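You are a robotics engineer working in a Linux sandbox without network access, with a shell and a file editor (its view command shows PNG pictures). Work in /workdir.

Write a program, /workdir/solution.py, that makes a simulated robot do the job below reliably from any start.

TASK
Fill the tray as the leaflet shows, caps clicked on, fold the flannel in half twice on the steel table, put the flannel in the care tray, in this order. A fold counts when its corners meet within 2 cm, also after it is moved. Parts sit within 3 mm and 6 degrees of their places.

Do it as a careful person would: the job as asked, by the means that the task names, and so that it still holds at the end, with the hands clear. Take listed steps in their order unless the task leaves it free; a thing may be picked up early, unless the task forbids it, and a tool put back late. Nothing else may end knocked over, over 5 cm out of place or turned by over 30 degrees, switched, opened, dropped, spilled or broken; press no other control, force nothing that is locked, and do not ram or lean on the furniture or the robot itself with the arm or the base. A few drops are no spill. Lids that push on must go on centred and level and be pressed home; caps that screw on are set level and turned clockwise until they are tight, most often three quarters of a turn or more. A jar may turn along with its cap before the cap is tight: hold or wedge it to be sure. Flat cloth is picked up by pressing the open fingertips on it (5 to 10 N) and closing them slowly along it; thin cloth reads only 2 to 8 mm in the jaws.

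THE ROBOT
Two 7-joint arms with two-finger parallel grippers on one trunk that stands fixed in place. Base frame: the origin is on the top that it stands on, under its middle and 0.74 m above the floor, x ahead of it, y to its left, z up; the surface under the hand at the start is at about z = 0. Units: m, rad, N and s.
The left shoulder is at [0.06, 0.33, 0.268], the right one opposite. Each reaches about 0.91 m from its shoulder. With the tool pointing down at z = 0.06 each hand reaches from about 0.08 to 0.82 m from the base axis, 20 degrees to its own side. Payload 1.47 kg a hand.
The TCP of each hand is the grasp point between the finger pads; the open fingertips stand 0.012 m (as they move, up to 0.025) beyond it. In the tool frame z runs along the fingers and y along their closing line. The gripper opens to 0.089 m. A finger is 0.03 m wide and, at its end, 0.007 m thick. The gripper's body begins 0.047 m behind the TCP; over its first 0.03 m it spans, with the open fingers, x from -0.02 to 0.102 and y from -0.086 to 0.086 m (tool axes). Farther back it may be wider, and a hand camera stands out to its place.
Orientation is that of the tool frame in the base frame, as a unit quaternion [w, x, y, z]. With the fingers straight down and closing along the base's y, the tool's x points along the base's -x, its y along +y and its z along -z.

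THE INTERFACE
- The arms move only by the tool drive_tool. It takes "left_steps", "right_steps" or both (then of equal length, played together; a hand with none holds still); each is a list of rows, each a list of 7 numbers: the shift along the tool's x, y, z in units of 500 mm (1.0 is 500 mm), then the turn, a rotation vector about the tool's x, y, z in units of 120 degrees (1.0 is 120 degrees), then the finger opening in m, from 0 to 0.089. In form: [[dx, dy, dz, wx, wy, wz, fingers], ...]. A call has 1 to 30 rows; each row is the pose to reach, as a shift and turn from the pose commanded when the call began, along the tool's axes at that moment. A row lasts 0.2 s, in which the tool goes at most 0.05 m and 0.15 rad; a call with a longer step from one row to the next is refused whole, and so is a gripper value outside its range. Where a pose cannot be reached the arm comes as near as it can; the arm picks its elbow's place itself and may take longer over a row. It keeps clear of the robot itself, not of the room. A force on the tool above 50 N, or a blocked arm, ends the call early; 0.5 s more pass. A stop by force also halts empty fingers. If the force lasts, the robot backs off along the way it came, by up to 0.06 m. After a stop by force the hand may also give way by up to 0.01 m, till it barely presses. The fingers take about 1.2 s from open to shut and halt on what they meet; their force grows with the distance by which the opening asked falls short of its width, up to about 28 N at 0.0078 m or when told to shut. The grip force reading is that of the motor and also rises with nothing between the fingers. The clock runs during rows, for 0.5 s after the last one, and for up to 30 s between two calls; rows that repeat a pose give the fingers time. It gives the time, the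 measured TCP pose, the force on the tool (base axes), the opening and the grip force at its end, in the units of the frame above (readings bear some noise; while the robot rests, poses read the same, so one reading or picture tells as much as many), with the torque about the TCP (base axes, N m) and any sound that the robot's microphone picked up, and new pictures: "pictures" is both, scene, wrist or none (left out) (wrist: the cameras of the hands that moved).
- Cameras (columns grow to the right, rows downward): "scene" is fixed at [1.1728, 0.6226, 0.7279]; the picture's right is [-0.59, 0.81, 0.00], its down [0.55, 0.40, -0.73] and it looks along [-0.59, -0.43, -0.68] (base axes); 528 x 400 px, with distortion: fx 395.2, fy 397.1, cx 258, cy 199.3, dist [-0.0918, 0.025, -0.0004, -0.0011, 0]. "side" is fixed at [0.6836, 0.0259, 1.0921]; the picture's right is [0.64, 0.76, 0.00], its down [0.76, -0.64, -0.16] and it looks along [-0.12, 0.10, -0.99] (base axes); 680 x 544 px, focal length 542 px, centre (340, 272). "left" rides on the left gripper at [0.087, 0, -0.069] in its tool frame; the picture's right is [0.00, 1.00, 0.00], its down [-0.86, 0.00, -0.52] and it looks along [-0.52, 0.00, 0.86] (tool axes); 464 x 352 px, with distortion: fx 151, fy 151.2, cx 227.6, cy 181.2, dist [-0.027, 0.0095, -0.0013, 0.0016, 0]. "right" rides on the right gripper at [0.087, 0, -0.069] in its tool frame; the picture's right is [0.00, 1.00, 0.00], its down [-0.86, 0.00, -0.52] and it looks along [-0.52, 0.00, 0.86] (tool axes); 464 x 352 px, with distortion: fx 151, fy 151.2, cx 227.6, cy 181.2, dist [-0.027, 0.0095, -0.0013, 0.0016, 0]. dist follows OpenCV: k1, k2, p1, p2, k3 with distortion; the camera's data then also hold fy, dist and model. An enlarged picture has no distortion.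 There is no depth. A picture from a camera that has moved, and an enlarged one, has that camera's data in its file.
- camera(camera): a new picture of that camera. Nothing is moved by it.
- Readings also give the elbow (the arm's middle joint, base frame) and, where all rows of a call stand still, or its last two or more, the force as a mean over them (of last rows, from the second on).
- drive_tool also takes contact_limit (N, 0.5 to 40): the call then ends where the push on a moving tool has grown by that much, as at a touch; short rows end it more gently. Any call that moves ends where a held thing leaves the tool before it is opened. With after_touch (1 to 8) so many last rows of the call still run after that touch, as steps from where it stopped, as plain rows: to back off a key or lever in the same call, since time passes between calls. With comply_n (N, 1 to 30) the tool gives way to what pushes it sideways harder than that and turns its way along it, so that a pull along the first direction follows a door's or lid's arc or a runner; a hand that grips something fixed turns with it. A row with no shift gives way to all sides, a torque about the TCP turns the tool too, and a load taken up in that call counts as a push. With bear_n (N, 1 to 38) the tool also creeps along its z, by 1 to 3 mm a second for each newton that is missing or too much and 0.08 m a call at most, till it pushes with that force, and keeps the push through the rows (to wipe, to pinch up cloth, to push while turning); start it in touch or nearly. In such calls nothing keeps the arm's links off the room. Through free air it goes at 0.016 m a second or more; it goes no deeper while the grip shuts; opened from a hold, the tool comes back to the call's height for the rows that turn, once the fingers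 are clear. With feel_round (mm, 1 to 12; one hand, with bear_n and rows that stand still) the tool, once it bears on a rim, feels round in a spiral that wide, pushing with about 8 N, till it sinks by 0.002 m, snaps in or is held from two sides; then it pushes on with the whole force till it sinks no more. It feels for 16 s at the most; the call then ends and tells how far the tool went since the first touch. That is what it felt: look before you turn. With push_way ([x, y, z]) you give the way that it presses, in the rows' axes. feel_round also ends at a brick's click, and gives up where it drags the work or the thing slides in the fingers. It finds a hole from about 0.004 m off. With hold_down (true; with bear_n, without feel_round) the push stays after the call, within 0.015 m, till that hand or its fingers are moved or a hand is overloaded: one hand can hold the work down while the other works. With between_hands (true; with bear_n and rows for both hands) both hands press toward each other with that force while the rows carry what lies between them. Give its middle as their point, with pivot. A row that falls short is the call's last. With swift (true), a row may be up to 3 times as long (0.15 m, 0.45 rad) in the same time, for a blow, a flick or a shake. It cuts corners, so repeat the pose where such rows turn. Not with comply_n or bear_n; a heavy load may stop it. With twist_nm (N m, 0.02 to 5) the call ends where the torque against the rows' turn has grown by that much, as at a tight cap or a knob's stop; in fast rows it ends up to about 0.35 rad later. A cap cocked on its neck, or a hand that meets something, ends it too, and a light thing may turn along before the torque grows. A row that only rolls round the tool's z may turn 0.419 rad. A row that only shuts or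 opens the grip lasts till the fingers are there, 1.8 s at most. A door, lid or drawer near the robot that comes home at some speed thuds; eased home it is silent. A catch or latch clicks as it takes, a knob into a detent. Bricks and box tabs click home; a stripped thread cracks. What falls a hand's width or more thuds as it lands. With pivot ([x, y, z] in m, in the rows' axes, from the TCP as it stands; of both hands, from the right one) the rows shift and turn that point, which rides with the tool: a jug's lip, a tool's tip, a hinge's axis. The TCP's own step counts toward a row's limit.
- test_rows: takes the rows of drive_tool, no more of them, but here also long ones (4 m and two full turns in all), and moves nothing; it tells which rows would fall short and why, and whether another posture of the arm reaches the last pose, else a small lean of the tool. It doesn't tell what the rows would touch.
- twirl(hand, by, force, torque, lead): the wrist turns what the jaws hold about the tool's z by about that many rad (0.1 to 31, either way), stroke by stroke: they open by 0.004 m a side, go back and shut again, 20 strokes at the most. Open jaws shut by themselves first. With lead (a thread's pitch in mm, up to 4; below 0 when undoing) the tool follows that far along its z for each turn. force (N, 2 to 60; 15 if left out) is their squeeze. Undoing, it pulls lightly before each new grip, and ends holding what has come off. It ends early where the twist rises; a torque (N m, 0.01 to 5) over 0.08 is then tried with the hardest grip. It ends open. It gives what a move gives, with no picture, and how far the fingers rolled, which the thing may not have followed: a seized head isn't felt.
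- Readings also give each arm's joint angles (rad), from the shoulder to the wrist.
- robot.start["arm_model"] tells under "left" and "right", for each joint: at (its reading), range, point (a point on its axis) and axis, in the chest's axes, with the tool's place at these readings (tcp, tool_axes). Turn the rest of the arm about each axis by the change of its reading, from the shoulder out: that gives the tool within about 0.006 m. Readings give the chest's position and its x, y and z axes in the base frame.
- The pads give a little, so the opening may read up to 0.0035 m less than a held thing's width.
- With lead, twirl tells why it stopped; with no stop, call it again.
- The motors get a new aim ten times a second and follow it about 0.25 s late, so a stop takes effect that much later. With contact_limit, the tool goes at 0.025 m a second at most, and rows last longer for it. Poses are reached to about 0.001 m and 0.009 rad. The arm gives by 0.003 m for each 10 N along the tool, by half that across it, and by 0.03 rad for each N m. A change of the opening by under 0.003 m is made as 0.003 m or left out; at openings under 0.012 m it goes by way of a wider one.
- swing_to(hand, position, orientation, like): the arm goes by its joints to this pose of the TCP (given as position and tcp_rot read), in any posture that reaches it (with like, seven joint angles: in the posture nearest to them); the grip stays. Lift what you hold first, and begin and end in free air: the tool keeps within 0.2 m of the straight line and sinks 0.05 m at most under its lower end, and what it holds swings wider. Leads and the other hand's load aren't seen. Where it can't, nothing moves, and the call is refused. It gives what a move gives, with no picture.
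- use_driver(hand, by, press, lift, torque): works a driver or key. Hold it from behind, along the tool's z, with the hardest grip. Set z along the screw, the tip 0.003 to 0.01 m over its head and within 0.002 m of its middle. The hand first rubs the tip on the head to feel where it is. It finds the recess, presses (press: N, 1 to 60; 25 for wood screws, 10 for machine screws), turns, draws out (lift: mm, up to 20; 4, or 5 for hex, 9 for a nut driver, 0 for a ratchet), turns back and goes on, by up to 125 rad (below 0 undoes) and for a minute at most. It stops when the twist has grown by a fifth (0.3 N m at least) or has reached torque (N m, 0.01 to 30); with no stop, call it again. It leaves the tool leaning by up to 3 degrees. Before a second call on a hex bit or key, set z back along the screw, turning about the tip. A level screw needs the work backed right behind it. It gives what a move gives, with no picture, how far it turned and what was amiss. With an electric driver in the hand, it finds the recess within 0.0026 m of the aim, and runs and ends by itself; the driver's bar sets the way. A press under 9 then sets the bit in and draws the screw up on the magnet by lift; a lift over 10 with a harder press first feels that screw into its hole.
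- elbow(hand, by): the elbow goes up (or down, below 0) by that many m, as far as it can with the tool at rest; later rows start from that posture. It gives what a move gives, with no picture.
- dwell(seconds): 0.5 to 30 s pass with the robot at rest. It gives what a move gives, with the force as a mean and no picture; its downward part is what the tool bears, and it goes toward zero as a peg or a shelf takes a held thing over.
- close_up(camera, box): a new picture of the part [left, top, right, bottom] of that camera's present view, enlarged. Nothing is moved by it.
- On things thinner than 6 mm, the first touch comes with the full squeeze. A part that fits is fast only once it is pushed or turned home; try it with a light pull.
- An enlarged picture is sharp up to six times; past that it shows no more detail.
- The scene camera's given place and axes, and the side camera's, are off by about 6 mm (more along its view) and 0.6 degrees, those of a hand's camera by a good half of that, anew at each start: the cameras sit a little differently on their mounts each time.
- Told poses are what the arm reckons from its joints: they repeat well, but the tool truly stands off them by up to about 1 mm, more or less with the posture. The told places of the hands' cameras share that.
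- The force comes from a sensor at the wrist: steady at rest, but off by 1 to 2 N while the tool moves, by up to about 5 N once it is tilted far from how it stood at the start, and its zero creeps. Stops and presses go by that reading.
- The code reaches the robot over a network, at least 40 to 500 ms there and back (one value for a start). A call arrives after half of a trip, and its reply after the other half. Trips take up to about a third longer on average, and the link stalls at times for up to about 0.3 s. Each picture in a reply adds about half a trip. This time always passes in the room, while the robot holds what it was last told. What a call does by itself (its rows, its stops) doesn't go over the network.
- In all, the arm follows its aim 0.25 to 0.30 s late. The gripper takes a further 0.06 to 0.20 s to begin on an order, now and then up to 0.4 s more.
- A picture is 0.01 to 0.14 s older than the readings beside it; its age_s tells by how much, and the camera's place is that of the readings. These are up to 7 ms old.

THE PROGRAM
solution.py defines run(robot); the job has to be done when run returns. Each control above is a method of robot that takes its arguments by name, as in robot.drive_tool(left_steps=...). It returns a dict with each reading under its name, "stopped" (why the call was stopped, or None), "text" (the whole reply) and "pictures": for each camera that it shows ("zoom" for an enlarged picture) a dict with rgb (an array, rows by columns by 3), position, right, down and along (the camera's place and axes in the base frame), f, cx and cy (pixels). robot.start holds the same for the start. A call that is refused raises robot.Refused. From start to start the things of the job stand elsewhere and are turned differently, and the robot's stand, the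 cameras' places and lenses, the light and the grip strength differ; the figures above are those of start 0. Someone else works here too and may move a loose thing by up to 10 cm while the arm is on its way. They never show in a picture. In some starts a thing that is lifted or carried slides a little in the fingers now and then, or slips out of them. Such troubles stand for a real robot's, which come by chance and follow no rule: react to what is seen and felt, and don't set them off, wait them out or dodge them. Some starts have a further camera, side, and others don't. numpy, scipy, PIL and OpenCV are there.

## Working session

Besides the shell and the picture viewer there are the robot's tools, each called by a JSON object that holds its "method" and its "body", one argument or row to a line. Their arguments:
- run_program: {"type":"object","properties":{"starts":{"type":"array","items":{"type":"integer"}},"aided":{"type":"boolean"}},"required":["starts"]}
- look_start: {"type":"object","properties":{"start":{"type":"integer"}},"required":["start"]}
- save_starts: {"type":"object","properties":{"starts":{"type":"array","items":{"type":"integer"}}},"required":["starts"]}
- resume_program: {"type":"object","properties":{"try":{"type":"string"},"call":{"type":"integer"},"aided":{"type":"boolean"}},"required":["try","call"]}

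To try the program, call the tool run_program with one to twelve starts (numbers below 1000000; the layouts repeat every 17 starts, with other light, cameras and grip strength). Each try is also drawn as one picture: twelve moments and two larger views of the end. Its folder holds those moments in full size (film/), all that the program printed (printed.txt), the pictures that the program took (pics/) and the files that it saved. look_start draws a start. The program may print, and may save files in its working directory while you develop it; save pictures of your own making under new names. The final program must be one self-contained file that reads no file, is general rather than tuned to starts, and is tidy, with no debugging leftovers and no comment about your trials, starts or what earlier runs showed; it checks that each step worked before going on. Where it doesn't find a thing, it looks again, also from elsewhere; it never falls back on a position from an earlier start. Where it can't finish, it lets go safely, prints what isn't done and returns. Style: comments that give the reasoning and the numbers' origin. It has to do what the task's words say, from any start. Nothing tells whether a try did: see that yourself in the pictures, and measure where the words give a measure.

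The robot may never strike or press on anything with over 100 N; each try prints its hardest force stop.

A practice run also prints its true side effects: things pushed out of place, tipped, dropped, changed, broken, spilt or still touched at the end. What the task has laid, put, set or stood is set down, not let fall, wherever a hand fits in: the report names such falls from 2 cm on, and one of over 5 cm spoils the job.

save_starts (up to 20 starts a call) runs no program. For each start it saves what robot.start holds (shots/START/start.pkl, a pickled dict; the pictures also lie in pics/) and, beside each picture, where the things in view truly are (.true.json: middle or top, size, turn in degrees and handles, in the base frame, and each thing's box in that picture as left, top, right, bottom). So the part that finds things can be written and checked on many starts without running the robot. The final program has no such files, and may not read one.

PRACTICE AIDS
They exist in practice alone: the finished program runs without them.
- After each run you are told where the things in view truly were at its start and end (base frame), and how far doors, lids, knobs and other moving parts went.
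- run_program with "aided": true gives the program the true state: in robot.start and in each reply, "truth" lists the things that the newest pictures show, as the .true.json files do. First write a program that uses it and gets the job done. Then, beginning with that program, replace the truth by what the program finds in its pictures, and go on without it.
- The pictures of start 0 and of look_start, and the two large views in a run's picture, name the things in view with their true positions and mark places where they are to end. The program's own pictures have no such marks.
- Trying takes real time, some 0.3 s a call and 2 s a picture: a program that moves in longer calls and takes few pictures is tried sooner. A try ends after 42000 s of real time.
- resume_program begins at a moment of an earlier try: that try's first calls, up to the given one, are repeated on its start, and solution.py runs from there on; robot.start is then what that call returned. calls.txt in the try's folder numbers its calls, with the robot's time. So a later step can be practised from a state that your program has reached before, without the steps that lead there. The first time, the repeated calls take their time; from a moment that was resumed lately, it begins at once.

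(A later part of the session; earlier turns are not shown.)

```bash
cd /workdir/w/src; cat d_tscene.py e_pilot.py e_scout.py
```

```text
# ---------------------------------------------------------------- finding the things

CELL = 0.004
AREA = np.stack(np.meshgrid(np.arange(-0.1, 1.1, CELL), np.arange(-0.45, 0.9, CELL), indexing="ij"), -1)


def overhead(views, image, points):
    """For each point, the mean of an image (a function of the view) over the views that show it."""
    shown = np.array([view.shows(points) for view in views])
    values = np.array([view.sample(image(view), points) for view in views])
    return (values * shown).sum(0) / np.maximum(shown.sum(0), 1)


def contrast(view, image, more, less, limit):
    """By how much the image is higher at some points than at their partners, counted up to a limit."""
    rise = np.clip(view.sample(image, more) - view.sample(image, less), -limit, limit)
    return np.mean(rise * view.shows(more) * view.shows(less), -1)


class Heap(cKDTree):
    """The cells of the table that the flannel covers."""

    def distance(self, points):
        """The gap to it; it lies up to 0.06 high."""
        return np.maximum(self.query(points[..., :2], distance_upper_bound=0.1)[0] - CELL, points[..., 2] - 0.06)

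    def holds(self, points):
        return (self.distance(points) < 0) & (points[..., 2] < 0.033)


class Scene:
    """What is known of the things on the table."""

    def __init__(self):
        self.table = self.tray = self.leaflet = self.heap = None
        self.tray_tone = None  # the tray's colour in this light, which sets it off from the flannel
        self.loose = {}  # by name, the parts that were found and are still to be placed
        self.placed = []  # the parts in the tray

    def seat(self, part):
        """The part as it is to stand in the tray."""
        shoulder = SIZES[part.colour][3] if part.kind == "cap" else 0
        return replace(part, base=self.tray.socket(part.colour, SEAT_Z + shoulder), axis=UP)

    def others(self, *parts):
        everything = [*self.loose.values(), *map(self.seat, self.placed)]
        return [other for other in everything if str(other) not in map(str, parts)]

    def room(self, points, others, mind_cloth=True):
        """The least gap between these points and the things; level tops may come four times as close."""
        gaps = [4 * points[:, 2], self.tray.distance(points), self.leaflet.distance(points) - 0.02]
        gaps += [other.distance(points) for other in others]
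        if mind_cloth:
            gaps.append(self.heap.distance(points))
        return np.min(gaps)

    def ground(self, xy):
        """The height of what a thing would lie on here."""
        low, high = self.tray.distance(np.array([[*xy, 0.0], [*xy, 0.02]]))
        return DECK_Z if high < 0 else FLOOR_Z if low < 0 else 0.0

    def find_table(self, views):
        """The table's free edge, about 45 degrees to the robot's right; the floor is yellower than the steel."""
        options = []
        warmths = [np.log((view.rgb[..., 0] + 3) / (view.rgb[..., 2] + 3)) for view in views]
        for yaw in rad(45) + span(rad(15), rad(0.5)):
            edges = np.outer(span(0.2, 0.002) - 0.4, across(way(yaw)))
            inner, outer = (Frame(np.zeros(2), yaw).to_base(grid(np.arange(0, 0.9, 0.01), [side], [0]))
                            + at_height(edges, 0)[:, None] for side in (0.006, -0.006))
            scores = sum(contrast(view, warmth, outer, inner, 0.2) for view, warmth in zip(views, warmths))
            options.append((scores.max(), Frame(edges[scores.argmax()], yaw)))
        self.table = best(options)[1]

    def find_leaflet(self, views):
        """The leaflet is brighter than what lies round it, all along its outline."""
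        places = grid(np.arange(0.1, 0.7, 0.015), np.arange(0.1, 0.8, 0.015), [0])
        options = []
        for yaw in self.table.yaw + span(rad(45), rad(3)):
            points, tangents = Leaflet(np.zeros(2), yaw).outline(0.04)
            inward = np.cross(np.cross(tangents[0], tangents[-1]), -tangents)
            inner, outer = (points + places[:, None] + depth * inward for depth in (0.011, -0.014))
            scores = sum(contrast(view, np.log(view.hsv[2] + 0.02), inner, outer, 0.4) for view in views)
            options.append((scores.max(), Leaflet(places[scores.argmax(), :2], yaw)))
        board = best(options)[1]
        match, self.leaflet = board.fitted([sight(view, board.outline(0.01)) for view in views], 0.02, 0.2)
        return match > 0.3

    def find_tray(self, views):
        """The tray is a green square with no green round it; its outline tells which way it faces."""
        green = overhead(views, lambda view: view.colours["green"], at_height(AREA, DECK_Z / 2)).astype(np.float32)
        cells = grid(span(0.22, CELL), span(0.22, CELL))
        options = []
        for yaw in rad(np.arange(0, 90, 3)):
            out = np.abs(Frame(np.zeros(2), yaw).to_own(cells)).max(1).reshape(int(len(cells) ** 0.5), -1)
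            scores = cv2.filter2D(green, -1, np.select([out < 0.128, out < 0.155], [1.0, -1.5]))
            options.append((scores.max(), Tray(AREA.reshape(-1, 2)[scores.argmax()], yaw)))
        square = best(options)[1]
        trays = [replace(square, yaw=square.yaw + rad(turn)) for turn in (0, 90, 180, 270)]
        match, tray = best(tray.fitted([sight(view, tray.outline()) for view in views], 0.03, 0.15) for tray in trays)
        if match > 0.22:
            self.tray = tray
        return match > 0.22

    def find_cloth(self, views):
        if self.tray_tone is None:
            floor = self.tray.to_base(grid(span(0.08, 0.01), span(0.08, 0.01), [FLOOR_Z]))
            self.tray_tone = np.median(overhead(views, lambda view: view.tones[1], floor))
        teal = largest_patch(overhead(views, lambda view: view.cloth(self.tray_tone), at_height(AREA, 0.02)) > 0.4, 5)
        self.heap = Heap(AREA[teal])

    def spots(self, part, views):
        """The likeliest places for a part: blobs of its colour on the table, clear of the leaflet."""
        colour = overhead(views, lambda view: view.colours[part.colour], at_height(AREA, min(part.height / 2, 0.02)))
        blobs = gaussian_filter(colour, 0.008 / CELL) - gaussian_filter(colour, 0.025 / CELL)
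        x, y = np.moveaxis(self.leaflet.to_own(AREA), -1, 0)
        # The table is 0.75 deep, and ends 1.05 beyond the mast.
        free = ((np.abs(x) > Leaflet.HALF) | (y < 0)) & (np.abs(self.table.to_own(AREA) - [0.52, 0.36]) < [0.5, 0.36]).all(-1)
        free &= np.abs(np.linalg.norm(AREA - SHOULDER["left"][:2], axis=-1) - 0.52) < 0.34
        peaks = free & (blobs == maximum_filter(blobs, 5)) & (blobs > 0.01)
        return AREA[peaks][np.argsort(-blobs[peaks])[:16 if part.colour == "white" else 5]]

    def guesses(self, part, views, axes):
        """(sureness, part) for each way that it might stand or lie at its likely places."""
        options = []
        for xy in self.spots(part, views):
            # Only what has fallen can be in the tray without having been placed.
            if len(axes) == 1 and self.ground(xy):
                continue
            for axis in axes:
                middle = at_height(xy, self.ground(xy) + (part.height / 2 if axis[2] else part.radius))
                guess = replace(part, axis=axis, base=middle - part.height / 2 * axis)
                match, guess = guess.fitted(views, 0.018, finest=0.002)
                # A few outline points match by chance, so 40 misses are counted in.
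                sureness = match.sum() / (len(match) + 40)
                options.append((sureness * min(1.0, guess.tint(views) / 0.45) if sureness > 0.1 else 0.0, guess))
        return options

    def assign(self, options, least, shunned):
        """Take the surest guesses first, for the parts not yet found, where nothing else is."""
        for sureness, guess in sorted(options, key=lambda option: -option[0]):
            taken = self.others() + [wrong for wrong in shunned if str(wrong) == str(guess)]
            if sureness > least and str(guess) not in self.loose and not any(map(guess.overlaps, taken)):
                self.loose[str(guess)] = guess

# ---------------------------------------------------------------- getting about

TRAVEL_Z = 0.145  # the fingertips clear the tallest capped bottle by 2 cm
SWING_Z = 0.21  # a change of posture may dip the tool by 5 cm
# Where each hand is out of the other's way, and the right one out of the pictures.
ASIDE = {"left": np.array([0.58, 0.32, 0.33, rad(-30), 0, 0, WIDE]), "right": np.array([0.3, -0.56, 0.3, rad(20), 0, 0, 0.06])}
TWISTS = (-0.8, -0.4, 0.0, 0.4, 0.8)
# Balls (x, y, z, radius) that fill out the mast between the arms, and a hand in its tool frame.
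MAST = np.r_[[[0, 0, 0.03, 0.05], [0, 0, 0.07, 0.045]], np.linspace([-0.01, 0, 0.11, 0.025], [-0.13, 0, 0.6, 0.025], 15)]
HAND_BALLS = np.concatenate([grid([0], [-0.04, 0.04], [0], [0.025]), grid([0], [-0.05, 0, 0.05], [-0.07, -0.12], [0.038]),
                             grid([0.075], [0], [-0.075], [0.035]), grid([0], [0], [-0.17, -0.22], [0.048])])


class Pilot:
    """Takes a hand from place to place over the things, and minds its elbow.

    The upper arm's twist creeps with every trip of the hand.  Left alone, the
    elbow would end up in the leaflet or down on the table.
    """

    def __init__(self, arms, scene):
        self.arms, self.scene = arms, scene

    def strain(self, hand, course):
        """How awkward a run of joint angles is: 0 is easy, 1 is worth a change of posture."""
        course = np.array(course)
        strain = 4 * max(0, np.abs(course[:, 2]).max() - 0.9) + 4 * max(0, np.abs(course[:, 6]).max() - 2.85)
        strain += 4 * max(0, np.abs(course[:, 4]).max() - 1.3)
        gap = 0.03
        for joints in course[::2]:
            _, _, points, axes = self.arms.links(hand, joints)
            upper = np.outer([0, 0.2, 0.4, 0.7, 1], points[2] - SHOULDER[hand]) + SHOULDER[hand]
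            # The links are 0.047 in radius; the first third of the upper arm runs 0.062 aside.
            body = np.concatenate([upper, upper[:3] - 0.062 * axes[1], np.linspace(points[3], points[4], 4)])
            gap = min(gap, body[:, 2].min() - 0.16)
            if self.scene.leaflet:
                gap = min(gap, self.scene.leaflet.distance(body).min() - 0.047)
        return strain + (0.03 - gap) / 0.005

    def ease(self, hand, path):
        """Take the posture, here in free air, in which the path ahead is easiest."""
        arms = self.arms
        now = self.strain(hand, arms.foresee(hand, arms.joints(hand), path))
        if now < 1:
            return
        postures = [arms.twisted(hand, arms.pose(hand), twist) for twist in TWISTS]
        strains = [self.strain(hand, arms.foresee(hand, joints, path)) + 0.2 * abs(joints[2]) for joints in postures]
        for index in np.argsort(strains):
            if strains[index] > now - 0.6:
                return
            if arms.position(hand)[2] < SWING_Z - 0.01:
                arms.to(hand, z=SWING_Z)
            if arms.swing(hand, arms.twisted(hand, arms.pose(hand), TWISTS[index])):
                return

    def balls(self, hand, pose):
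        """Middles and radii of balls that fill out the hand, the wrist, the forearm and the shoulder at a pose."""
        _, _, points, _ = self.arms.links(hand, self.arms.twisted(hand, pose, 0.0))
        middles = np.concatenate([pose[:3] + HAND_BALLS[:, :3] @ tool_axes(*pose[3:6]).T,
                                  np.linspace(points[3], points[4], 6), points[5:],
                                  at_height([SHOULDER[hand]] * 4, [0.04, 0.12, 0.2, 0.28])])
        return np.c_[middles, np.r_[HAND_BALLS[:, 3], [0.05] * 8, [0.07] * 4]]

    def apart(self, poses):
        """The least gap between the two arms, and from them to the mast, at a pose for each hand."""
        left, right = (self.balls(hand, np.array(poses[hand])) for hand in HANDS)
        return min((cdist(some[:, :3], others[:, :3]) - some[:, 3:] - others[:, 3]).min()
                   for some, others in ((left, right), (left, MAST), (right, MAST)))

    def route(self, hand, pose, over):
        """Up to a height, across and down to the pose."""
        start, goal, shoulder = self.arms.pose(hand), np.array(pose, float), SHOULDER[hand][:2]
        clear = np.r_[start[:2], max(start[2], min(over, TRAVEL_Z)), start[3:]]
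        start[2] = max(start[2], over, goal[2])
        goal[2] = max(over, goal[2])
        path = [start, goal]
        # Turned round with a steep pitch, the wrist would go through straight.
        if max(abs(start[4]), abs(goal[4])) > rad(35):
            path[1:1] = [np.r_[end[:4], 0, end[5:]] for end in path]
        # Close by its shoulder the arm would fold up, so the way bends round that.
        middle = (start[:2] + goal[:2]) / 2 - shoulder
        if np.linalg.norm(middle) < 0.22:
            path.insert(len(path) // 2, np.r_[shoulder + 0.25 * unit(middle), (start + goal)[2:4] / 2, 0, 0, KEEP])
        for point in path:
            # A stretched arm can only be higher if it is drawn in.
            while np.linalg.norm(point[:2] - shoulder) > 0.55 and not reachable(hand, point[:3], tool_axes(*point[3:6])):
                point[:2] -= 0.01 * unit(point[:2] - shoulder)
        return [clear, *path, pose]

    def travel(self, hand, pose, over=TRAVEL_Z, then=(), step=0.045):
        """Go to a pose over the things; then is the path that is meant to follow."""
        self.ease(hand, self.route(hand, pose, over) + list(then))
        self.arms.move({hand: self.route(hand, pose, over)}, step)

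# ---------------------------------------------------------------- looking about

PARTS = [Part(colour, kind) for kind in ("bottle", "cap") for colour in SOCKET_X]
FALLEN = [-UP, *at_height(way(rad(np.arange(0, 360, 20))), 0)]
SURVEY_Z = 0.357  # over the leaflet's top
# Where the camera goes for a survey (degrees and distance from the shoulder): first, and if that fails.
STATIONS = (((-50, 0.55), (-15, 0.55), (20, 0.55)), ((25, 0.4), (5, 0.7), (-20, 0.38), (-60, 0.38)))
TILES = (0, 0, 0.625, 0.625), (0.375, 0, 1, 0.625)  # the part of a picture that the gripper leaves free


def evidence(match):
    """Outline points that match speak for a pose, and those that don't against it."""
    return np.sum(match - 0.2)


class Scout:
    """Carries the left hand's camera about and keeps the scene up to date."""

    def __init__(self, arms, eyes, scene, pilot):
        self.arms, self.eyes, self.scene, self.pilot = arms, eyes, scene, pilot
        self.shunned = []  # guesses that a close look has refuted
        self.options = []

    def station(self, xy, z, pitch=rad(18), opening=KEEP):
        """A pose at a height with the camera over a place, or as near as the arm gets."""
        yaw, shoulder = azimuth("left", xy), SHOULDER["left"][:2]
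        for distance in np.arange(max(np.linalg.norm(xy - shoulder), 0.35), 0.33, -0.02):
            axes = tool_axes(yaw, pitch)
            position = at_height(shoulder + distance * way(yaw) - (axes @ CAMERA_AT)[:2], z)
            if reachable("left", position, axes):
                break
        return np.array([*position, yaw, pitch, 0, opening])

    def survey(self, stations):
        views = []
        for turn, distance in stations:
            self.pilot.travel("left", self.station(SHOULDER["left"][:2] + distance * way(rad(turn)), SURVEY_Z, opening=WIDE))
            whole = self.eyes.whole()
            views += [whole, *(self.eyes.enlarged(np.tile(whole.size, 2) * tile) for tile in TILES)]
        return views

    def take_stock(self):
        """Find everything for the first time."""
        scene, views = self.scene, []
        for stations in STATIONS:
            views += self.survey(stations)
            scene.find_table(views[::3])
            if scene.find_leaflet(views[::3]) and scene.find_tray(views):
                break
        else:
            raise Trouble("the leaflet or the tray is not to be seen")
        self.calibrate()
        for view in views:
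            view.set_mount(self.eyes.mount)
        self.sort_out(views)

    def calibrate(self):
        """Find how the camera sits on its mount: seen from all sides, the rings must stay where they are."""
        tray, seen = self.scene.tray, []
        middle = tray.socket("white")
        for z, turn in ((0.24, -90), (0.24, 30), (0.24, 150), (0.145, 90), (0.145, -30), (0.145, -150)):
            self.pilot.travel("left", [*middle[:2], z, azimuth("left", middle) + rad(turn), 0, 0, WIDE])
            view = self.eyes.close([tray.socket(colour) for colour in SOCKET_X], 0.03)
            _, rough = tray.fitted([sight(view, tray.outline())], 0.015, 0.15)
            for colour in SOCKET_X:
                shift, _, match = fit([sight(view, rough.ring(colour))], 0.003)
                if match.sum() > 0.35 * len(rough.ring(colour)[0]):
                    seen.append((view, colour, view.project(rough.socket(colour) + shift)))
        if len(seen) < 15:
            raise Trouble("the tray's rings are not to be seen")

        def misses(guess):
            # The mount is off by about 3.5 mm and 0.35 degrees; a ring is found within 0.3 mm.
            rows = [guess[:3] / 0.0035, guess[3:6] / 0.006]
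            for view, colour, where in seen:
                view.set_mount(guess[:6])
                rows.append((view.project(Tray(guess[6:8], guess[8]).socket(colour)) - where) * view.pixel(middle) / 0.0003)
            return np.concatenate(rows)

        found = least_squares(misses, np.r_[np.zeros(6), tray.xy, tray.yaw], loss="soft_l1", x_scale=0.001).x
        self.eyes.mount, self.scene.tray = found[:6], Tray(found[6:8], found[8])

    def sort_out(self, views):
        """Find the flannel and the loose parts; what doesn't clearly stand may have fallen over."""
        scene = self.scene
        scene.find_cloth(views)
        scene.loose, self.shunned = {}, []
        wanted = [part for part in PARTS if str(part) not in map(str, scene.placed)]
        self.options = [option for part in wanted for option in scene.guesses(part, views, [UP])]
        scene.assign(self.options, 0.3, [])
        self.options += [option for part in wanted if str(part) not in scene.loose
                         for option in scene.guesses(part, views, [UP, *FALLEN])]
        scene.assign(self.options, 0.12, [])

    def find_tray(self):
        for stations in STATIONS:
            views = self.survey(stations)
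            if self.scene.find_tray(views):
                return views
        raise Trouble("the tray is not to be seen")

    def follow_tray(self, view, screens=()):
        """Keep up with the tray, which creeps when it is pressed; tells whether it is still about there."""
        scene = self.scene
        screens = [*scene.others(), *screens]
        for reach in (0.007, 0.015):
            sights = [scene.seat(part).sight(view, [scene.tray, *screens]) for part in scene.placed]
            match, tray = scene.tray.fitted([sight(view, scene.tray.outline(), screens), *sights], reach, 0.2)
            # In its place it matches by 0.23 or more, elsewhere by about 0.1.
            if match > 0.2:
                scene.tray = tray
                return True
            view = self.eyes.close(at_height(scene.tray.xy, DECK_Z), 0.18)
        return False

    def recognise(self, guesses, views, reach, shifts=FLAT, turns=()):
        """A part as these close views show it near one of the guesses, or None."""
        screens = [self.scene.tray, self.scene.heap, *self.scene.others(*guesses)]
        options = []
        for guess in guesses:
            _, guess = guess.fitted(views, reach, screens, shifts, turns)
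            match, guess = guess.fitted(views, 0.002, screens, shifts, turns)
            options.append((evidence(match), match.sum() / (len(match) + 5), guess))
        _, match, guess = best(options)
        return guess if match > 0.24 and guess.tint(views, screens) > 0.3 else None

    def inspect(self, part):
        """Look at a guess from three sides, and find how the part stands or lies there."""
        views = []
        for turn in (-120, 0, 120):
            xy = part.middle[:2] + 0.09 * way(azimuth("left", part.middle) + rad(turn))
            pose = self.station(xy, TRAVEL_Z + 0.01, opening=WIDE)
            if self.scene.room(pose[:3] + hand_points(WIDE) @ tool_axes(*pose[3:6]).T, [], False) > 0:
                self.pilot.travel("left", pose)
                views.append(self.eyes.close(part.middle, 0.07))
        if not views:
            return None
        fits = [replace(part, axis=axis, base=part.middle - part.height / 2 * axis).fitted(
            views, 0.024, [self.scene.tray, self.scene.heap], np.eye(3), finest=0.0015) for axis in (UP, *FALLEN)]
        guess = best((evidence(match), guess) for match, guess in fits)[1]
        tilts = np.linalg.svd(guess.axis[None])[2][1:]
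        found = self.recognise([guess, guess.flipped()], views, 0.006, np.eye(3), tilts)
        return found if found and found.middle[2] > min(found.radius, found.height / 2) - 0.005 else None

    def search(self, part):
        """Make sure of a part whose place is in doubt, trying one guess after the other."""
        scene = self.scene
        for stations in (None, *STATIONS[::-1]):
            if stations:
                self.sort_out(self.survey(stations))
            for _ in range(3):
                if str(part) not in scene.loose:
                    break
                found = self.inspect(scene.loose[str(part)])
                if found:
                    scene.loose[str(part)] = found
                    return
                self.shunned.append(scene.loose.pop(str(part)))
                scene.assign(self.options, 0.12, self.shunned)
        raise Trouble("it is not to be seen")
```

```bash
cd /workdir/w/src; cat f_tray.py
```

```text
# ---------------------------------------------------------------- filling the tray

WRIST_TURN = rad(160)  # the last joint turns 175 degrees each way
SQUEEZE = 0.008  # asking this much under a width gives the whole grip force
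PAD = 0.015  # half a finger's width
TIGHT = -0.003  # the hand's model is this much too big
STEEPEST, FLATTEST = rad(-25), rad(76)  # beyond these pitches the camera or the wrist meets the table


@dataclass
class Stance:
    """A pose of the left hand at a part; the hand comes down aside of it by that vector."""
    position: np.ndarray
    yaw: float
    pitch: float
    merit: float = 0.0
    opening: float = KEEP
    room: float = 0.0
    aside: np.ndarray = field(default_factory=lambda: np.zeros(3))

    def pose(self, shift=0.0, opening=KEEP):
        return [*(self.position + shift), self.yaw, self.pitch, 0, opening]


def stances_round(point, in_tool, pitch, turns=span(WRIST_TURN, rad(5))):
    """The stances, all round, that bring a point of the tool frame to this point."""
    return [Stance(point - tool_axes(yaw, pitch) @ in_tool, yaw, pitch, -0.01 * abs(pitch))
            for yaw in azimuth("left", point) + turns]


class Filler:
    """Puts the bottles in their sockets and the caps on the bottles, with the left hand."""

    def __init__(self, arms, eyes, scene, pilot, scout):
        self.arms, self.eyes, self.scene, self.pilot, self.scout = arms, eyes, scene, pilot, scout
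        self.hold = None  # the held part, with its base and axis in the tool frame

    def fill(self):
        """Bottles first, then caps.  After a setback the others go first, which also makes room."""
        scene = self.scene
        # Working outward, the camera looks over sockets that are still empty.
        outward = way(scene.tray.yaw) @ way(azimuth("left", scene.tray.socket("white")))
        setbacks = dict.fromkeys(sorted(PARTS, key=lambda part: outward * SOCKET_X[part.colour]), 0)
        upset = False
        while setbacks:
            part = min(setbacks, key=lambda part: (part.kind, setbacks[part]))
            if setbacks[part] > 4:
                raise Trouble(f"the {part} could not be placed")
            try:
                if upset:
                    self.free_hand()
                    self.scout.sort_out(self.scout.find_tray())
                    upset = False
                self.bring(part, setbacks[part])
                del setbacks[part]
            except Trouble as trouble:
                print(f"Setback with the {part}: {trouble}")
                setbacks[part] += 1
                upset = True

    def bring(self, part, again):
        """Put a part in its place; again counts the setbacks with it, and each of them asks for more room."""
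        scene, name = self.scene, str(part)
        self.arms.heard.clear()
        if not (again and self.is_home(part)):
            if again or name not in scene.loose or not scene.loose[name].upright:
                self.scout.search(part)
            # What has fallen may need nudges, a move to a roomy place and up to two quarter turns.
            for _ in range(7):
                if again and self.plan_grasp(scene.loose[name]).room < TIGHT + 0.002 * (again - 1):
                    self.nudge(name)
                elif self.pick(name).upright:
                    break
                else:
                    self.set_down()
                self.scout.search(part)
            else:
                raise Trouble("it will not stand up in the clear")
            self.insert(part)
            if not self.is_home(part, self.arms.pose("left")[3:5]):
                raise Trouble("it is not in its place")
        scene.loose.pop(name, None)
        scene.placed.append(part)

    def choose(self, part, stances, openings, ignore=(), mind_cloth=True):
        """The best of these stances at a part, with the best of these openings."""
        others = self.scene.others(part, *ignore)
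        foot, now = circle(part.base, part.radius)[0][::4], self.arms.pose("left")[3]
        options = []
        for stance in stances:
            axes, toward = tool_axes(stance.yaw, stance.pitch), azimuth("left", stance.position)
            yaw = nearest_turn(stance.yaw, toward)
            if abs(yaw - toward) > WRIST_TURN or not all(reachable("left", stance.position + z * UP, axes) for z in (0, 0.12)):
                continue
            screened = hidden(foot, stance.position + axes @ CAMERA_AT + 0.03 * UP, others).mean()
            for opening in openings:
                room = self.scene.room(stance.position + hand_points(opening) @ axes.T, others, mind_cloth)
                # Room counts up to 12 mm; a wide opening, a clear view and a short turn count for less.
                merit = (stance.merit + min(room, 0.012) + 0.4 * opening - 0.004 * screened
                         - 0.0005 * (abs(yaw - now) + abs(yaw - toward)))
                options.append((merit - (room < 0), replace(stance, yaw=yaw, opening=opening, room=room)))
        if not options:
            raise Trouble("its place is out of reach")
        return best(options)[1]

    def plan_grasp(self, part):
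        """How to take a part; the pads are to hold it in the way that it will be put down."""
        scene, tip = self.scene, tip_length(2 * part.radius)
        openings = 2 * (part.radius + np.array([0.011, 0.007, 0.004]))
        # A bottle is taken high enough for the fingertips to stay over the deck, a cap just over its rim.
        grip = DECK_Z - SEAT_Z + 0.009 if part.kind == "bottle" else 0.004
        stances = []
        if part.upright:
            for pitch in rad([0, 10, 20, 30]):
                # A leaning finger has a lower corner, and the part is taken toward that corner.
                on_tips = np.array([-PAD * np.sin(pitch), 0, tip])
                stances += stances_round(part.base + (grip + 0.009 * np.sin(pitch)) * UP, on_tips, pitch)
        else:
            # Pitching the hand up turns whatever points to the camera's side upward.  Only a
            # grasp that leans the other way leaves enough pitch for a quarter turn.
            lying = part.axis[2] > -0.7
            length, depth = (part.height / 2, part.radius) if lying else (part.radius, part.height / 2)
            yaws = heading(part.axis) + rad(np.add.outer([0, 180], [-8, 0, 8])) if lying else span(np.pi, rad(10))
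            for yaw in yaws.ravel():
                forward = not lying or way(yaw) @ part.axis[:2] > 0
                for pitch in rad([-20, -15, 0, 15, 30]):
                    point = part.middle + at_height((max(grip, PAD + 0.002) - length) * forward * way(yaw),
                                                    0.0015 + PAD * abs(np.sin(pitch)) - depth)
                    skew = abs(across(way(yaw)) @ part.axis[:2])
                    stances.append(Stance(point - tip * tool_axes(yaw, pitch)[:, 2], yaw, pitch,
                                          0.015 * (forward and pitch < 0) - 0.03 * skew - 0.002 * abs(pitch)))
        on_table = part.upright and part.base[2] < 0.003
        stance = self.choose(part, stances, openings, mind_cloth=on_table)
        cloth = scene.heap.data[scene.heap.query_ball_point(part.base[:2], 0.06)]
        if stance.room < 0 and on_table and len(cloth):
            # The flannel's edge lies over it: reach in under that from the side, with the pads' edges.
            away = at_height(unit(part.base[:2] - cloth.mean(0)), 0)
            stances = [replace(stance, position=stance.position + 0.006 * away, aside=0.035 * away,
                               merit=stance.merit + 0.005 * way(stance.yaw) @ away[:2])
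                       for stance in stances if abs(way(stance.yaw) @ away[:2]) > 0.98]
            stance = self.choose(part, stances, openings[1:], mind_cloth=False)
        return stance

    def nudge(self, name):
        """Drag a part, with the fingertips astride it, from where they cannot get round it."""
        scene, part = self.scene, self.scene.loose[name]
        core = at_height(np.linspace(part.base, part.top, 3), max(part.middle[2], 0.02))
        shift = max(at_height(0.04 * way(span(np.pi, rad(15))), 0), key=lambda shift: sum(
            scene.room(core + share * shift, scene.others(part)) for share in (0.3, 0.6, 1)))
        crown = part.middle + (part.radius if abs(part.axis[2]) < 0.7 else part.height / 2) * UP
        stances = [replace(stance, merit=stance.merit + 0.005 * abs(way(stance.yaw) @ part.axis[:2]))
                   for pitch in rad([0, -15, 15, 30])
                   for stance in stances_round(crown, np.array([0, 0, tip_length(0)]), pitch)]
        stance = self.choose(part, stances, [part.radius], mind_cloth=False)
        if stance.room < TIGHT - 0.01:
            raise Trouble("there is no room for the hand")
        self.pilot.travel("left", stance.pose(0.015 * UP, stance.opening))
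        self.sink(0.025, 3)
        self.sink(0.001, 4)
        self.arms.to("left", stance.position + shift, step=0.005, contact_limit=8)
        scene.loose[name] = part.moved((self.arms.position("left") - stance.position) * [1, 1, 0])

    def confirm(self, part, *rivals):
        """Look at the part under the hand once more, for it may have been moved."""
        view = self.eyes.close([part.base, part.top], 0.03)
        seen = self.scout.recognise([part, *rivals], [view], 0.014, turns=() if abs(part.axis[2]) > 0.7 else [UP])
        if seen is None:
            raise Trouble("it is not as it was seen")
        self.scene.loose[str(part)] = seen
        return seen

    def pick(self, name):
        """Take a loose part, and give it as it stood or lay."""
        arms, scene = self.arms, self.scene
        for _ in range(3):
            part = scene.loose[name]
            stance = self.plan_grasp(part)
            if stance.room < TIGHT:
                raise Trouble("there is no room for the hand")
            # The fingertips wait over the tallest loose thing.
            tallest = max(DECK_Z, *(max(other.top[2], other.base[2], 2 * other.radius) for other in scene.loose.values()))
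            hover = stance.aside + max(tallest + 0.04 - stance.position[2], 0.02) * UP
            self.pilot.travel("left", stance.pose(hover, stance.opening), then=[stance.pose()])
            seen = self.confirm(part, part.flipped())
            if np.linalg.norm(seen.middle - part.middle) < 0.005 and seen.axis @ part.axis > 0:
                break
        else:
            raise Trouble("it does not keep still")
        stance.position = stance.position + seen.middle - part.middle
        arms.move({"left": [stance.pose(shift) for shift in (hover, stance.aside, 0)]}, step=0.005, contact_limit=6)
        if np.linalg.norm(arms.position("left") - stance.position) > 0.004:
            raise Trouble("the hand met something")
        part, seen = seen, self.confirm(seen)
        shift = seen.middle - part.middle
        if abs(shift[:2] @ across(way(stance.yaw))) > 0.006:
            raise Trouble("it has moved")
        if np.linalg.norm(shift) > 0.002:
            arms.move({"left": [stance.pose(shift)]}, step=0.005, contact_limit=6)
        arms.fingers(["left"], 2 * part.radius - SQUEEZE)
        axes = arms.axes("left")
        # The pads bring the part to their middle.
        self.hold = replace(part, base=(seen.base - arms.position("left")) @ axes * [1, 0, 1],
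                            axis=unit(seen.axis @ axes * [1, 0, 1]))
        del scene.loose[name]
        if not self.holding():
            raise Trouble("the fingers did not get it")
        if stance.aside.any():
            arms.move({"left": [stance.pose(stance.aside + 0.002 * UP)]}, step=0.01)
        return seen

    def holding(self):
        return self.hold is not None and abs(self.arms.width("left") - 2 * self.hold.radius) < 0.005

    def carried(self):
        axes = self.arms.axes("left")
        return replace(self.hold, base=self.arms.position("left") + axes @ self.hold.base, axis=axes @ self.hold.axis)

    def upright_pitch(self):
        """The pitch at which the held part stands upright."""
        return np.arctan2(self.hold.axis[0], -self.hold.axis[2])

    def carry(self, stance, rise):
        """Take the held part to this height over a stance, slowly and no higher than the things on the way ask."""
        ends = [circle(end, self.hold.radius, self.hold.axis)[0][::4] for end in (self.hold.base, self.hold.top)]
        body = np.concatenate([hand_points(2 * self.hold.radius), *ends])
        swept = np.concatenate([at_height(pose, 0) + body @ tool_axes(*pose[3:6]).T
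                                for pose in self.arms.rows({"left": [stance.pose()]}, 0.01)["left"]])
        over = next((z for z in np.arange(self.arms.position("left")[2] + 0.015, 0.2, 0.01)
                     if self.scene.room(swept + (z - 0.01) * UP, self.scene.others()) > 0.012), 0.2)
        if abs(stance.pitch - self.arms.pose("left")[4]) > rad(10):
            over = max(over, TRAVEL_Z + 0.03)
        self.pilot.travel("left", stance.pose(rise * UP), over, [stance.pose()], step=0.03)

    def check_hold(self, *points):
        """See how the part sits in the fingers now; it can slide and tip between the pads."""
        part, position, axes = self.carried(), self.arms.position("left"), self.arms.axes("left")
        view = self.eyes.close([part.base, part.top, *points], 0.035)
        match, seen = part.slid(view, 0.006, [self.scene.tray], axes)
        if match < 0.32:
            match, seen = best([(match, seen), part.slid(view, 0.016, [self.scene.tray], axes)])
        if match < 0.24 or not self.holding():
            raise Trouble("it is not to be seen in the fingers")
        self.hold = replace(seen, base=(seen.base - position) @ axes, axis=seen.axis @ axes)
        return view

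    def sink(self, depth, force, step=0.002):
        """Straight down by up to this depth, till the push reaches the force."""
        return self.arms.to("left", z=self.arms.position("left")[2] - depth, step=step, contact_limit=force)

    def let_go(self, opening):
        self.arms.fingers(["left"], opening)
        self.hold = None
        self.arms.to("left", z=self.arms.position("left")[2] + 0.03, step=0.015)

    def insert(self, part):
        """Bring the held part into its socket or onto its bottle's neck, and let go once it is down."""
        arms, scene = self.arms, self.scene
        bottle = Part(part.colour, "bottle")
        depth = DECK_Z - SEAT_Z if part.kind == "bottle" else bottle.height - SIZES[part.colour][3]
        # A cap that is on its neck rests 3 mm high till it is pressed.
        slack = depth / 2 if part.kind == "bottle" else 0.0048
        for attempt in range(5):
            seat = scene.seat(part)
            stances = stances_round(seat.base, self.hold.base, self.upright_pitch())
            stance = self.choose(seat, stances, [2 * part.radius + 0.01], [bottle], mind_cloth=False)
            if stance.room < TIGHT:
                raise Trouble("there is no room for the hand")
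            self.carry(stance, depth + 0.02)
            view = self.check_hold(scene.tray.socket(part.colour))
            held = self.carried()
            if not self.scout.follow_tray(view, [held]):
                self.scout.find_tray()
                continue
            if held.axis[2] < np.cos(rad(2.5)):
                continue
            # Socket and neck leave about 1 mm of play, so both ends are taken from the same picture.
            screens = [held, *scene.others(bottle)]
            mouth = (sight(view, scene.tray.ring(part.colour), screens) if part.kind == "bottle"
                     else scene.seat(bottle).sight(view, [scene.tray, *screens]))
            goal = scene.seat(part).base + fit([mouth], 0.003)[0]
            for _ in range(2):
                target = arms.position("left") + goal + (depth + 0.003) * UP - self.carried().base
                arms.to("left", target, target[2], step=0.02)
            # A firmer push takes it over the mouth's edge.  Feeling round drags the tray, and comes last.
            for force, feel in ((4, False), (10, False), (6, True))[:2 if attempt < 2 else 3]:
                if feel:
                    arms.call("drive_tool", left_steps=[[0, 0, 0, 0, 0, 0, arms.opening["left"]]] * 5, bear_n=8,
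                              feel_round=3, push_way=(-UP @ arms.axes("left")).tolist())
                self.sink(max(self.carried().base[2] - goal[2], 0) + 0.002, force)
                if self.holding() and self.carried().base[2] - goal[2] < slack:
                    return self.let_go(stance.opening)
        raise Trouble("it does not go in")

    def is_home(self, part, turn=None):
        """Whether the part is seen in its place and, if it is a cap, is or gets clicked on."""
        scene = self.scene
        seat = scene.seat(part)
        # From straight above, a ring would pass for a bottle's shoulder.
        pose = self.scout.station(seat.base[:2] + 0.09 * across(way(scene.tray.yaw)), TRAVEL_Z + 0.01)
        if turn is not None:
            pose = [*self.arms.position("left")[:2], TRAVEL_Z + 0.01, *turn, 0, KEEP]
        self.pilot.travel("left", pose)
        view = self.eyes.close(seat.middle, 0.09)
        self.scout.follow_tray(view, [seat])
        screens = [scene.tray, *scene.others(part, Part(part.colour, "bottle"))]
        match, seen = scene.seat(part).fitted([view], 0.004, screens, np.eye(3))
        top = view.sample(view.colours[part.colour if part.kind == "cap" else "white"], circle(seen.top, 0.004)[0])
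        if match.mean() < 0.28 or min(seen.tint([view], screens), top.mean()) < 0.3:
            return False
        return part.kind == "bottle" or "snap" in self.arms.heard or self.press(scene.seat(part))

    def press(self, cap):
        """Press a cap home with the shut fingertips, for between the pads it would only slide."""
        arms = self.arms
        stances = [stance for pitch in rad([0, 10, 20]) for stance in
                   stances_round(cap.top, np.array([-PAD * (pitch > 0), 0, tip_length(0)]), pitch)]
        stance = self.choose(cap, stances, [0.0], [Part(cap.colour, "bottle")], mind_cloth=False)
        arms.fingers(["left"], 0)
        self.pilot.travel("left", stance.pose(0.008 * UP))
        for force in (33, 40, 40, 0):
            self.sink(0.02, 3)
            proud = arms.position("left")[2] - stance.position[2]
            # A bare neck is 8 mm lower than a cap.  The arm gives by 12 mm under 40 N.
            if proud > -0.004 and force:
                self.sink(0.02, force)
            arms.move({"left": [stance.pose(0.008 * UP)]}, step=0.02)
            if proud < -0.004 or "snap" in arms.heard:
                return proud > -0.004
        if proud > 0.002:
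            raise Trouble("it does not click")
        return True

    def set_down(self):
        """Put the held part on a roomy spot of the table, as nearly upright as the hand can turn it."""
        arms, scene = self.arms, self.scene
        arms.to("left", z=max(arms.position("left")[2], TRAVEL_Z + 0.02), step=0.03)
        self.check_hold()
        part = self.hold
        pitches = nearest_turn(self.upright_pitch() + rad(np.array([0, -90, 90, 180])), 0)
        # A part that is let go at a lean of 8 degrees rights itself.
        pitch = next(np.clip(pitch, STEEPEST, FLATTEST) for pitch in pitches if STEEPEST < pitch < FLATTEST + rad(8))
        lean = abs(np.cos(pitch - self.upright_pitch()))
        opening = 2 * part.radius + 0.016
        # Its middle comes down to this height, or the last few mm short of it where a finger is lower.
        height = max(lean * part.height / 2 + (1 - lean) * part.radius,
                     ((part.middle - hand_points(opening)) @ tool_axes(0, pitch)[2]).max() - 0.002)
        # From the side, the wrist keeps its usual bend however far the hand is pitched.
        turns, stances = rad(np.array([-120, -100, -80, 80, 100, 120])), []
        for distance, turn in grid(np.arange(0.34, 0.7, 0.03), rad(np.arange(-70, 40, 4))):
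            xy = SHOULDER["left"][:2] + distance * way(turn)
            # To take it from any side again, the camera needs 0.12 of room.
            room = min(scene.room(at_height([xy], 0.031), scene.others()), scene.tray.distance(at_height(xy, 0.02)), 0.12)
            if scene.table.to_own(xy)[1] > 0.09 and scene.leaflet.to_own(xy)[1] < -0.08 and not scene.ground(xy) and room > 0.055:
                for stance in stances_round(at_height(xy, height + 0.003), part.middle, pitch, turns):
                    # The wrist, too, is to stay well off the leaflet, the mast and the other arm.
                    wrist = stance.position - 0.3 * tool_axes(stance.yaw, pitch)[:, 2]
                    if scene.leaflet.to_own(wrist)[1] < -0.1 and scene.table.to_own(wrist)[0] > 0.1:
                        stances.append(replace(stance, merit=0.1 * room - 0.02 * abs(distance - 0.5)))
        stance = self.choose(self.carried(), stances, [opening])
        if stance.room < TIGHT:
            raise Trouble("there is no room to put it down")
        self.carry(stance, 0.015)
        self.check_hold()
        self.sink(self.carried().middle[2] - height + 0.003, 3)
        scene.loose[str(part)] = self.carried()
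        self.let_go(stance.opening)

    def free_hand(self):
        """After a setback, put down what the hand still holds."""
        arms = self.arms
        if self.holding():
            self.set_down()
        else:
            self.let_go(min(max(arms.opening["left"], arms.width("left") + 0.01), WIDE))
        arms.to("left", z=max(arms.position("left")[2], TRAVEL_Z))
        arms.fingers(["left"], WIDE)
```

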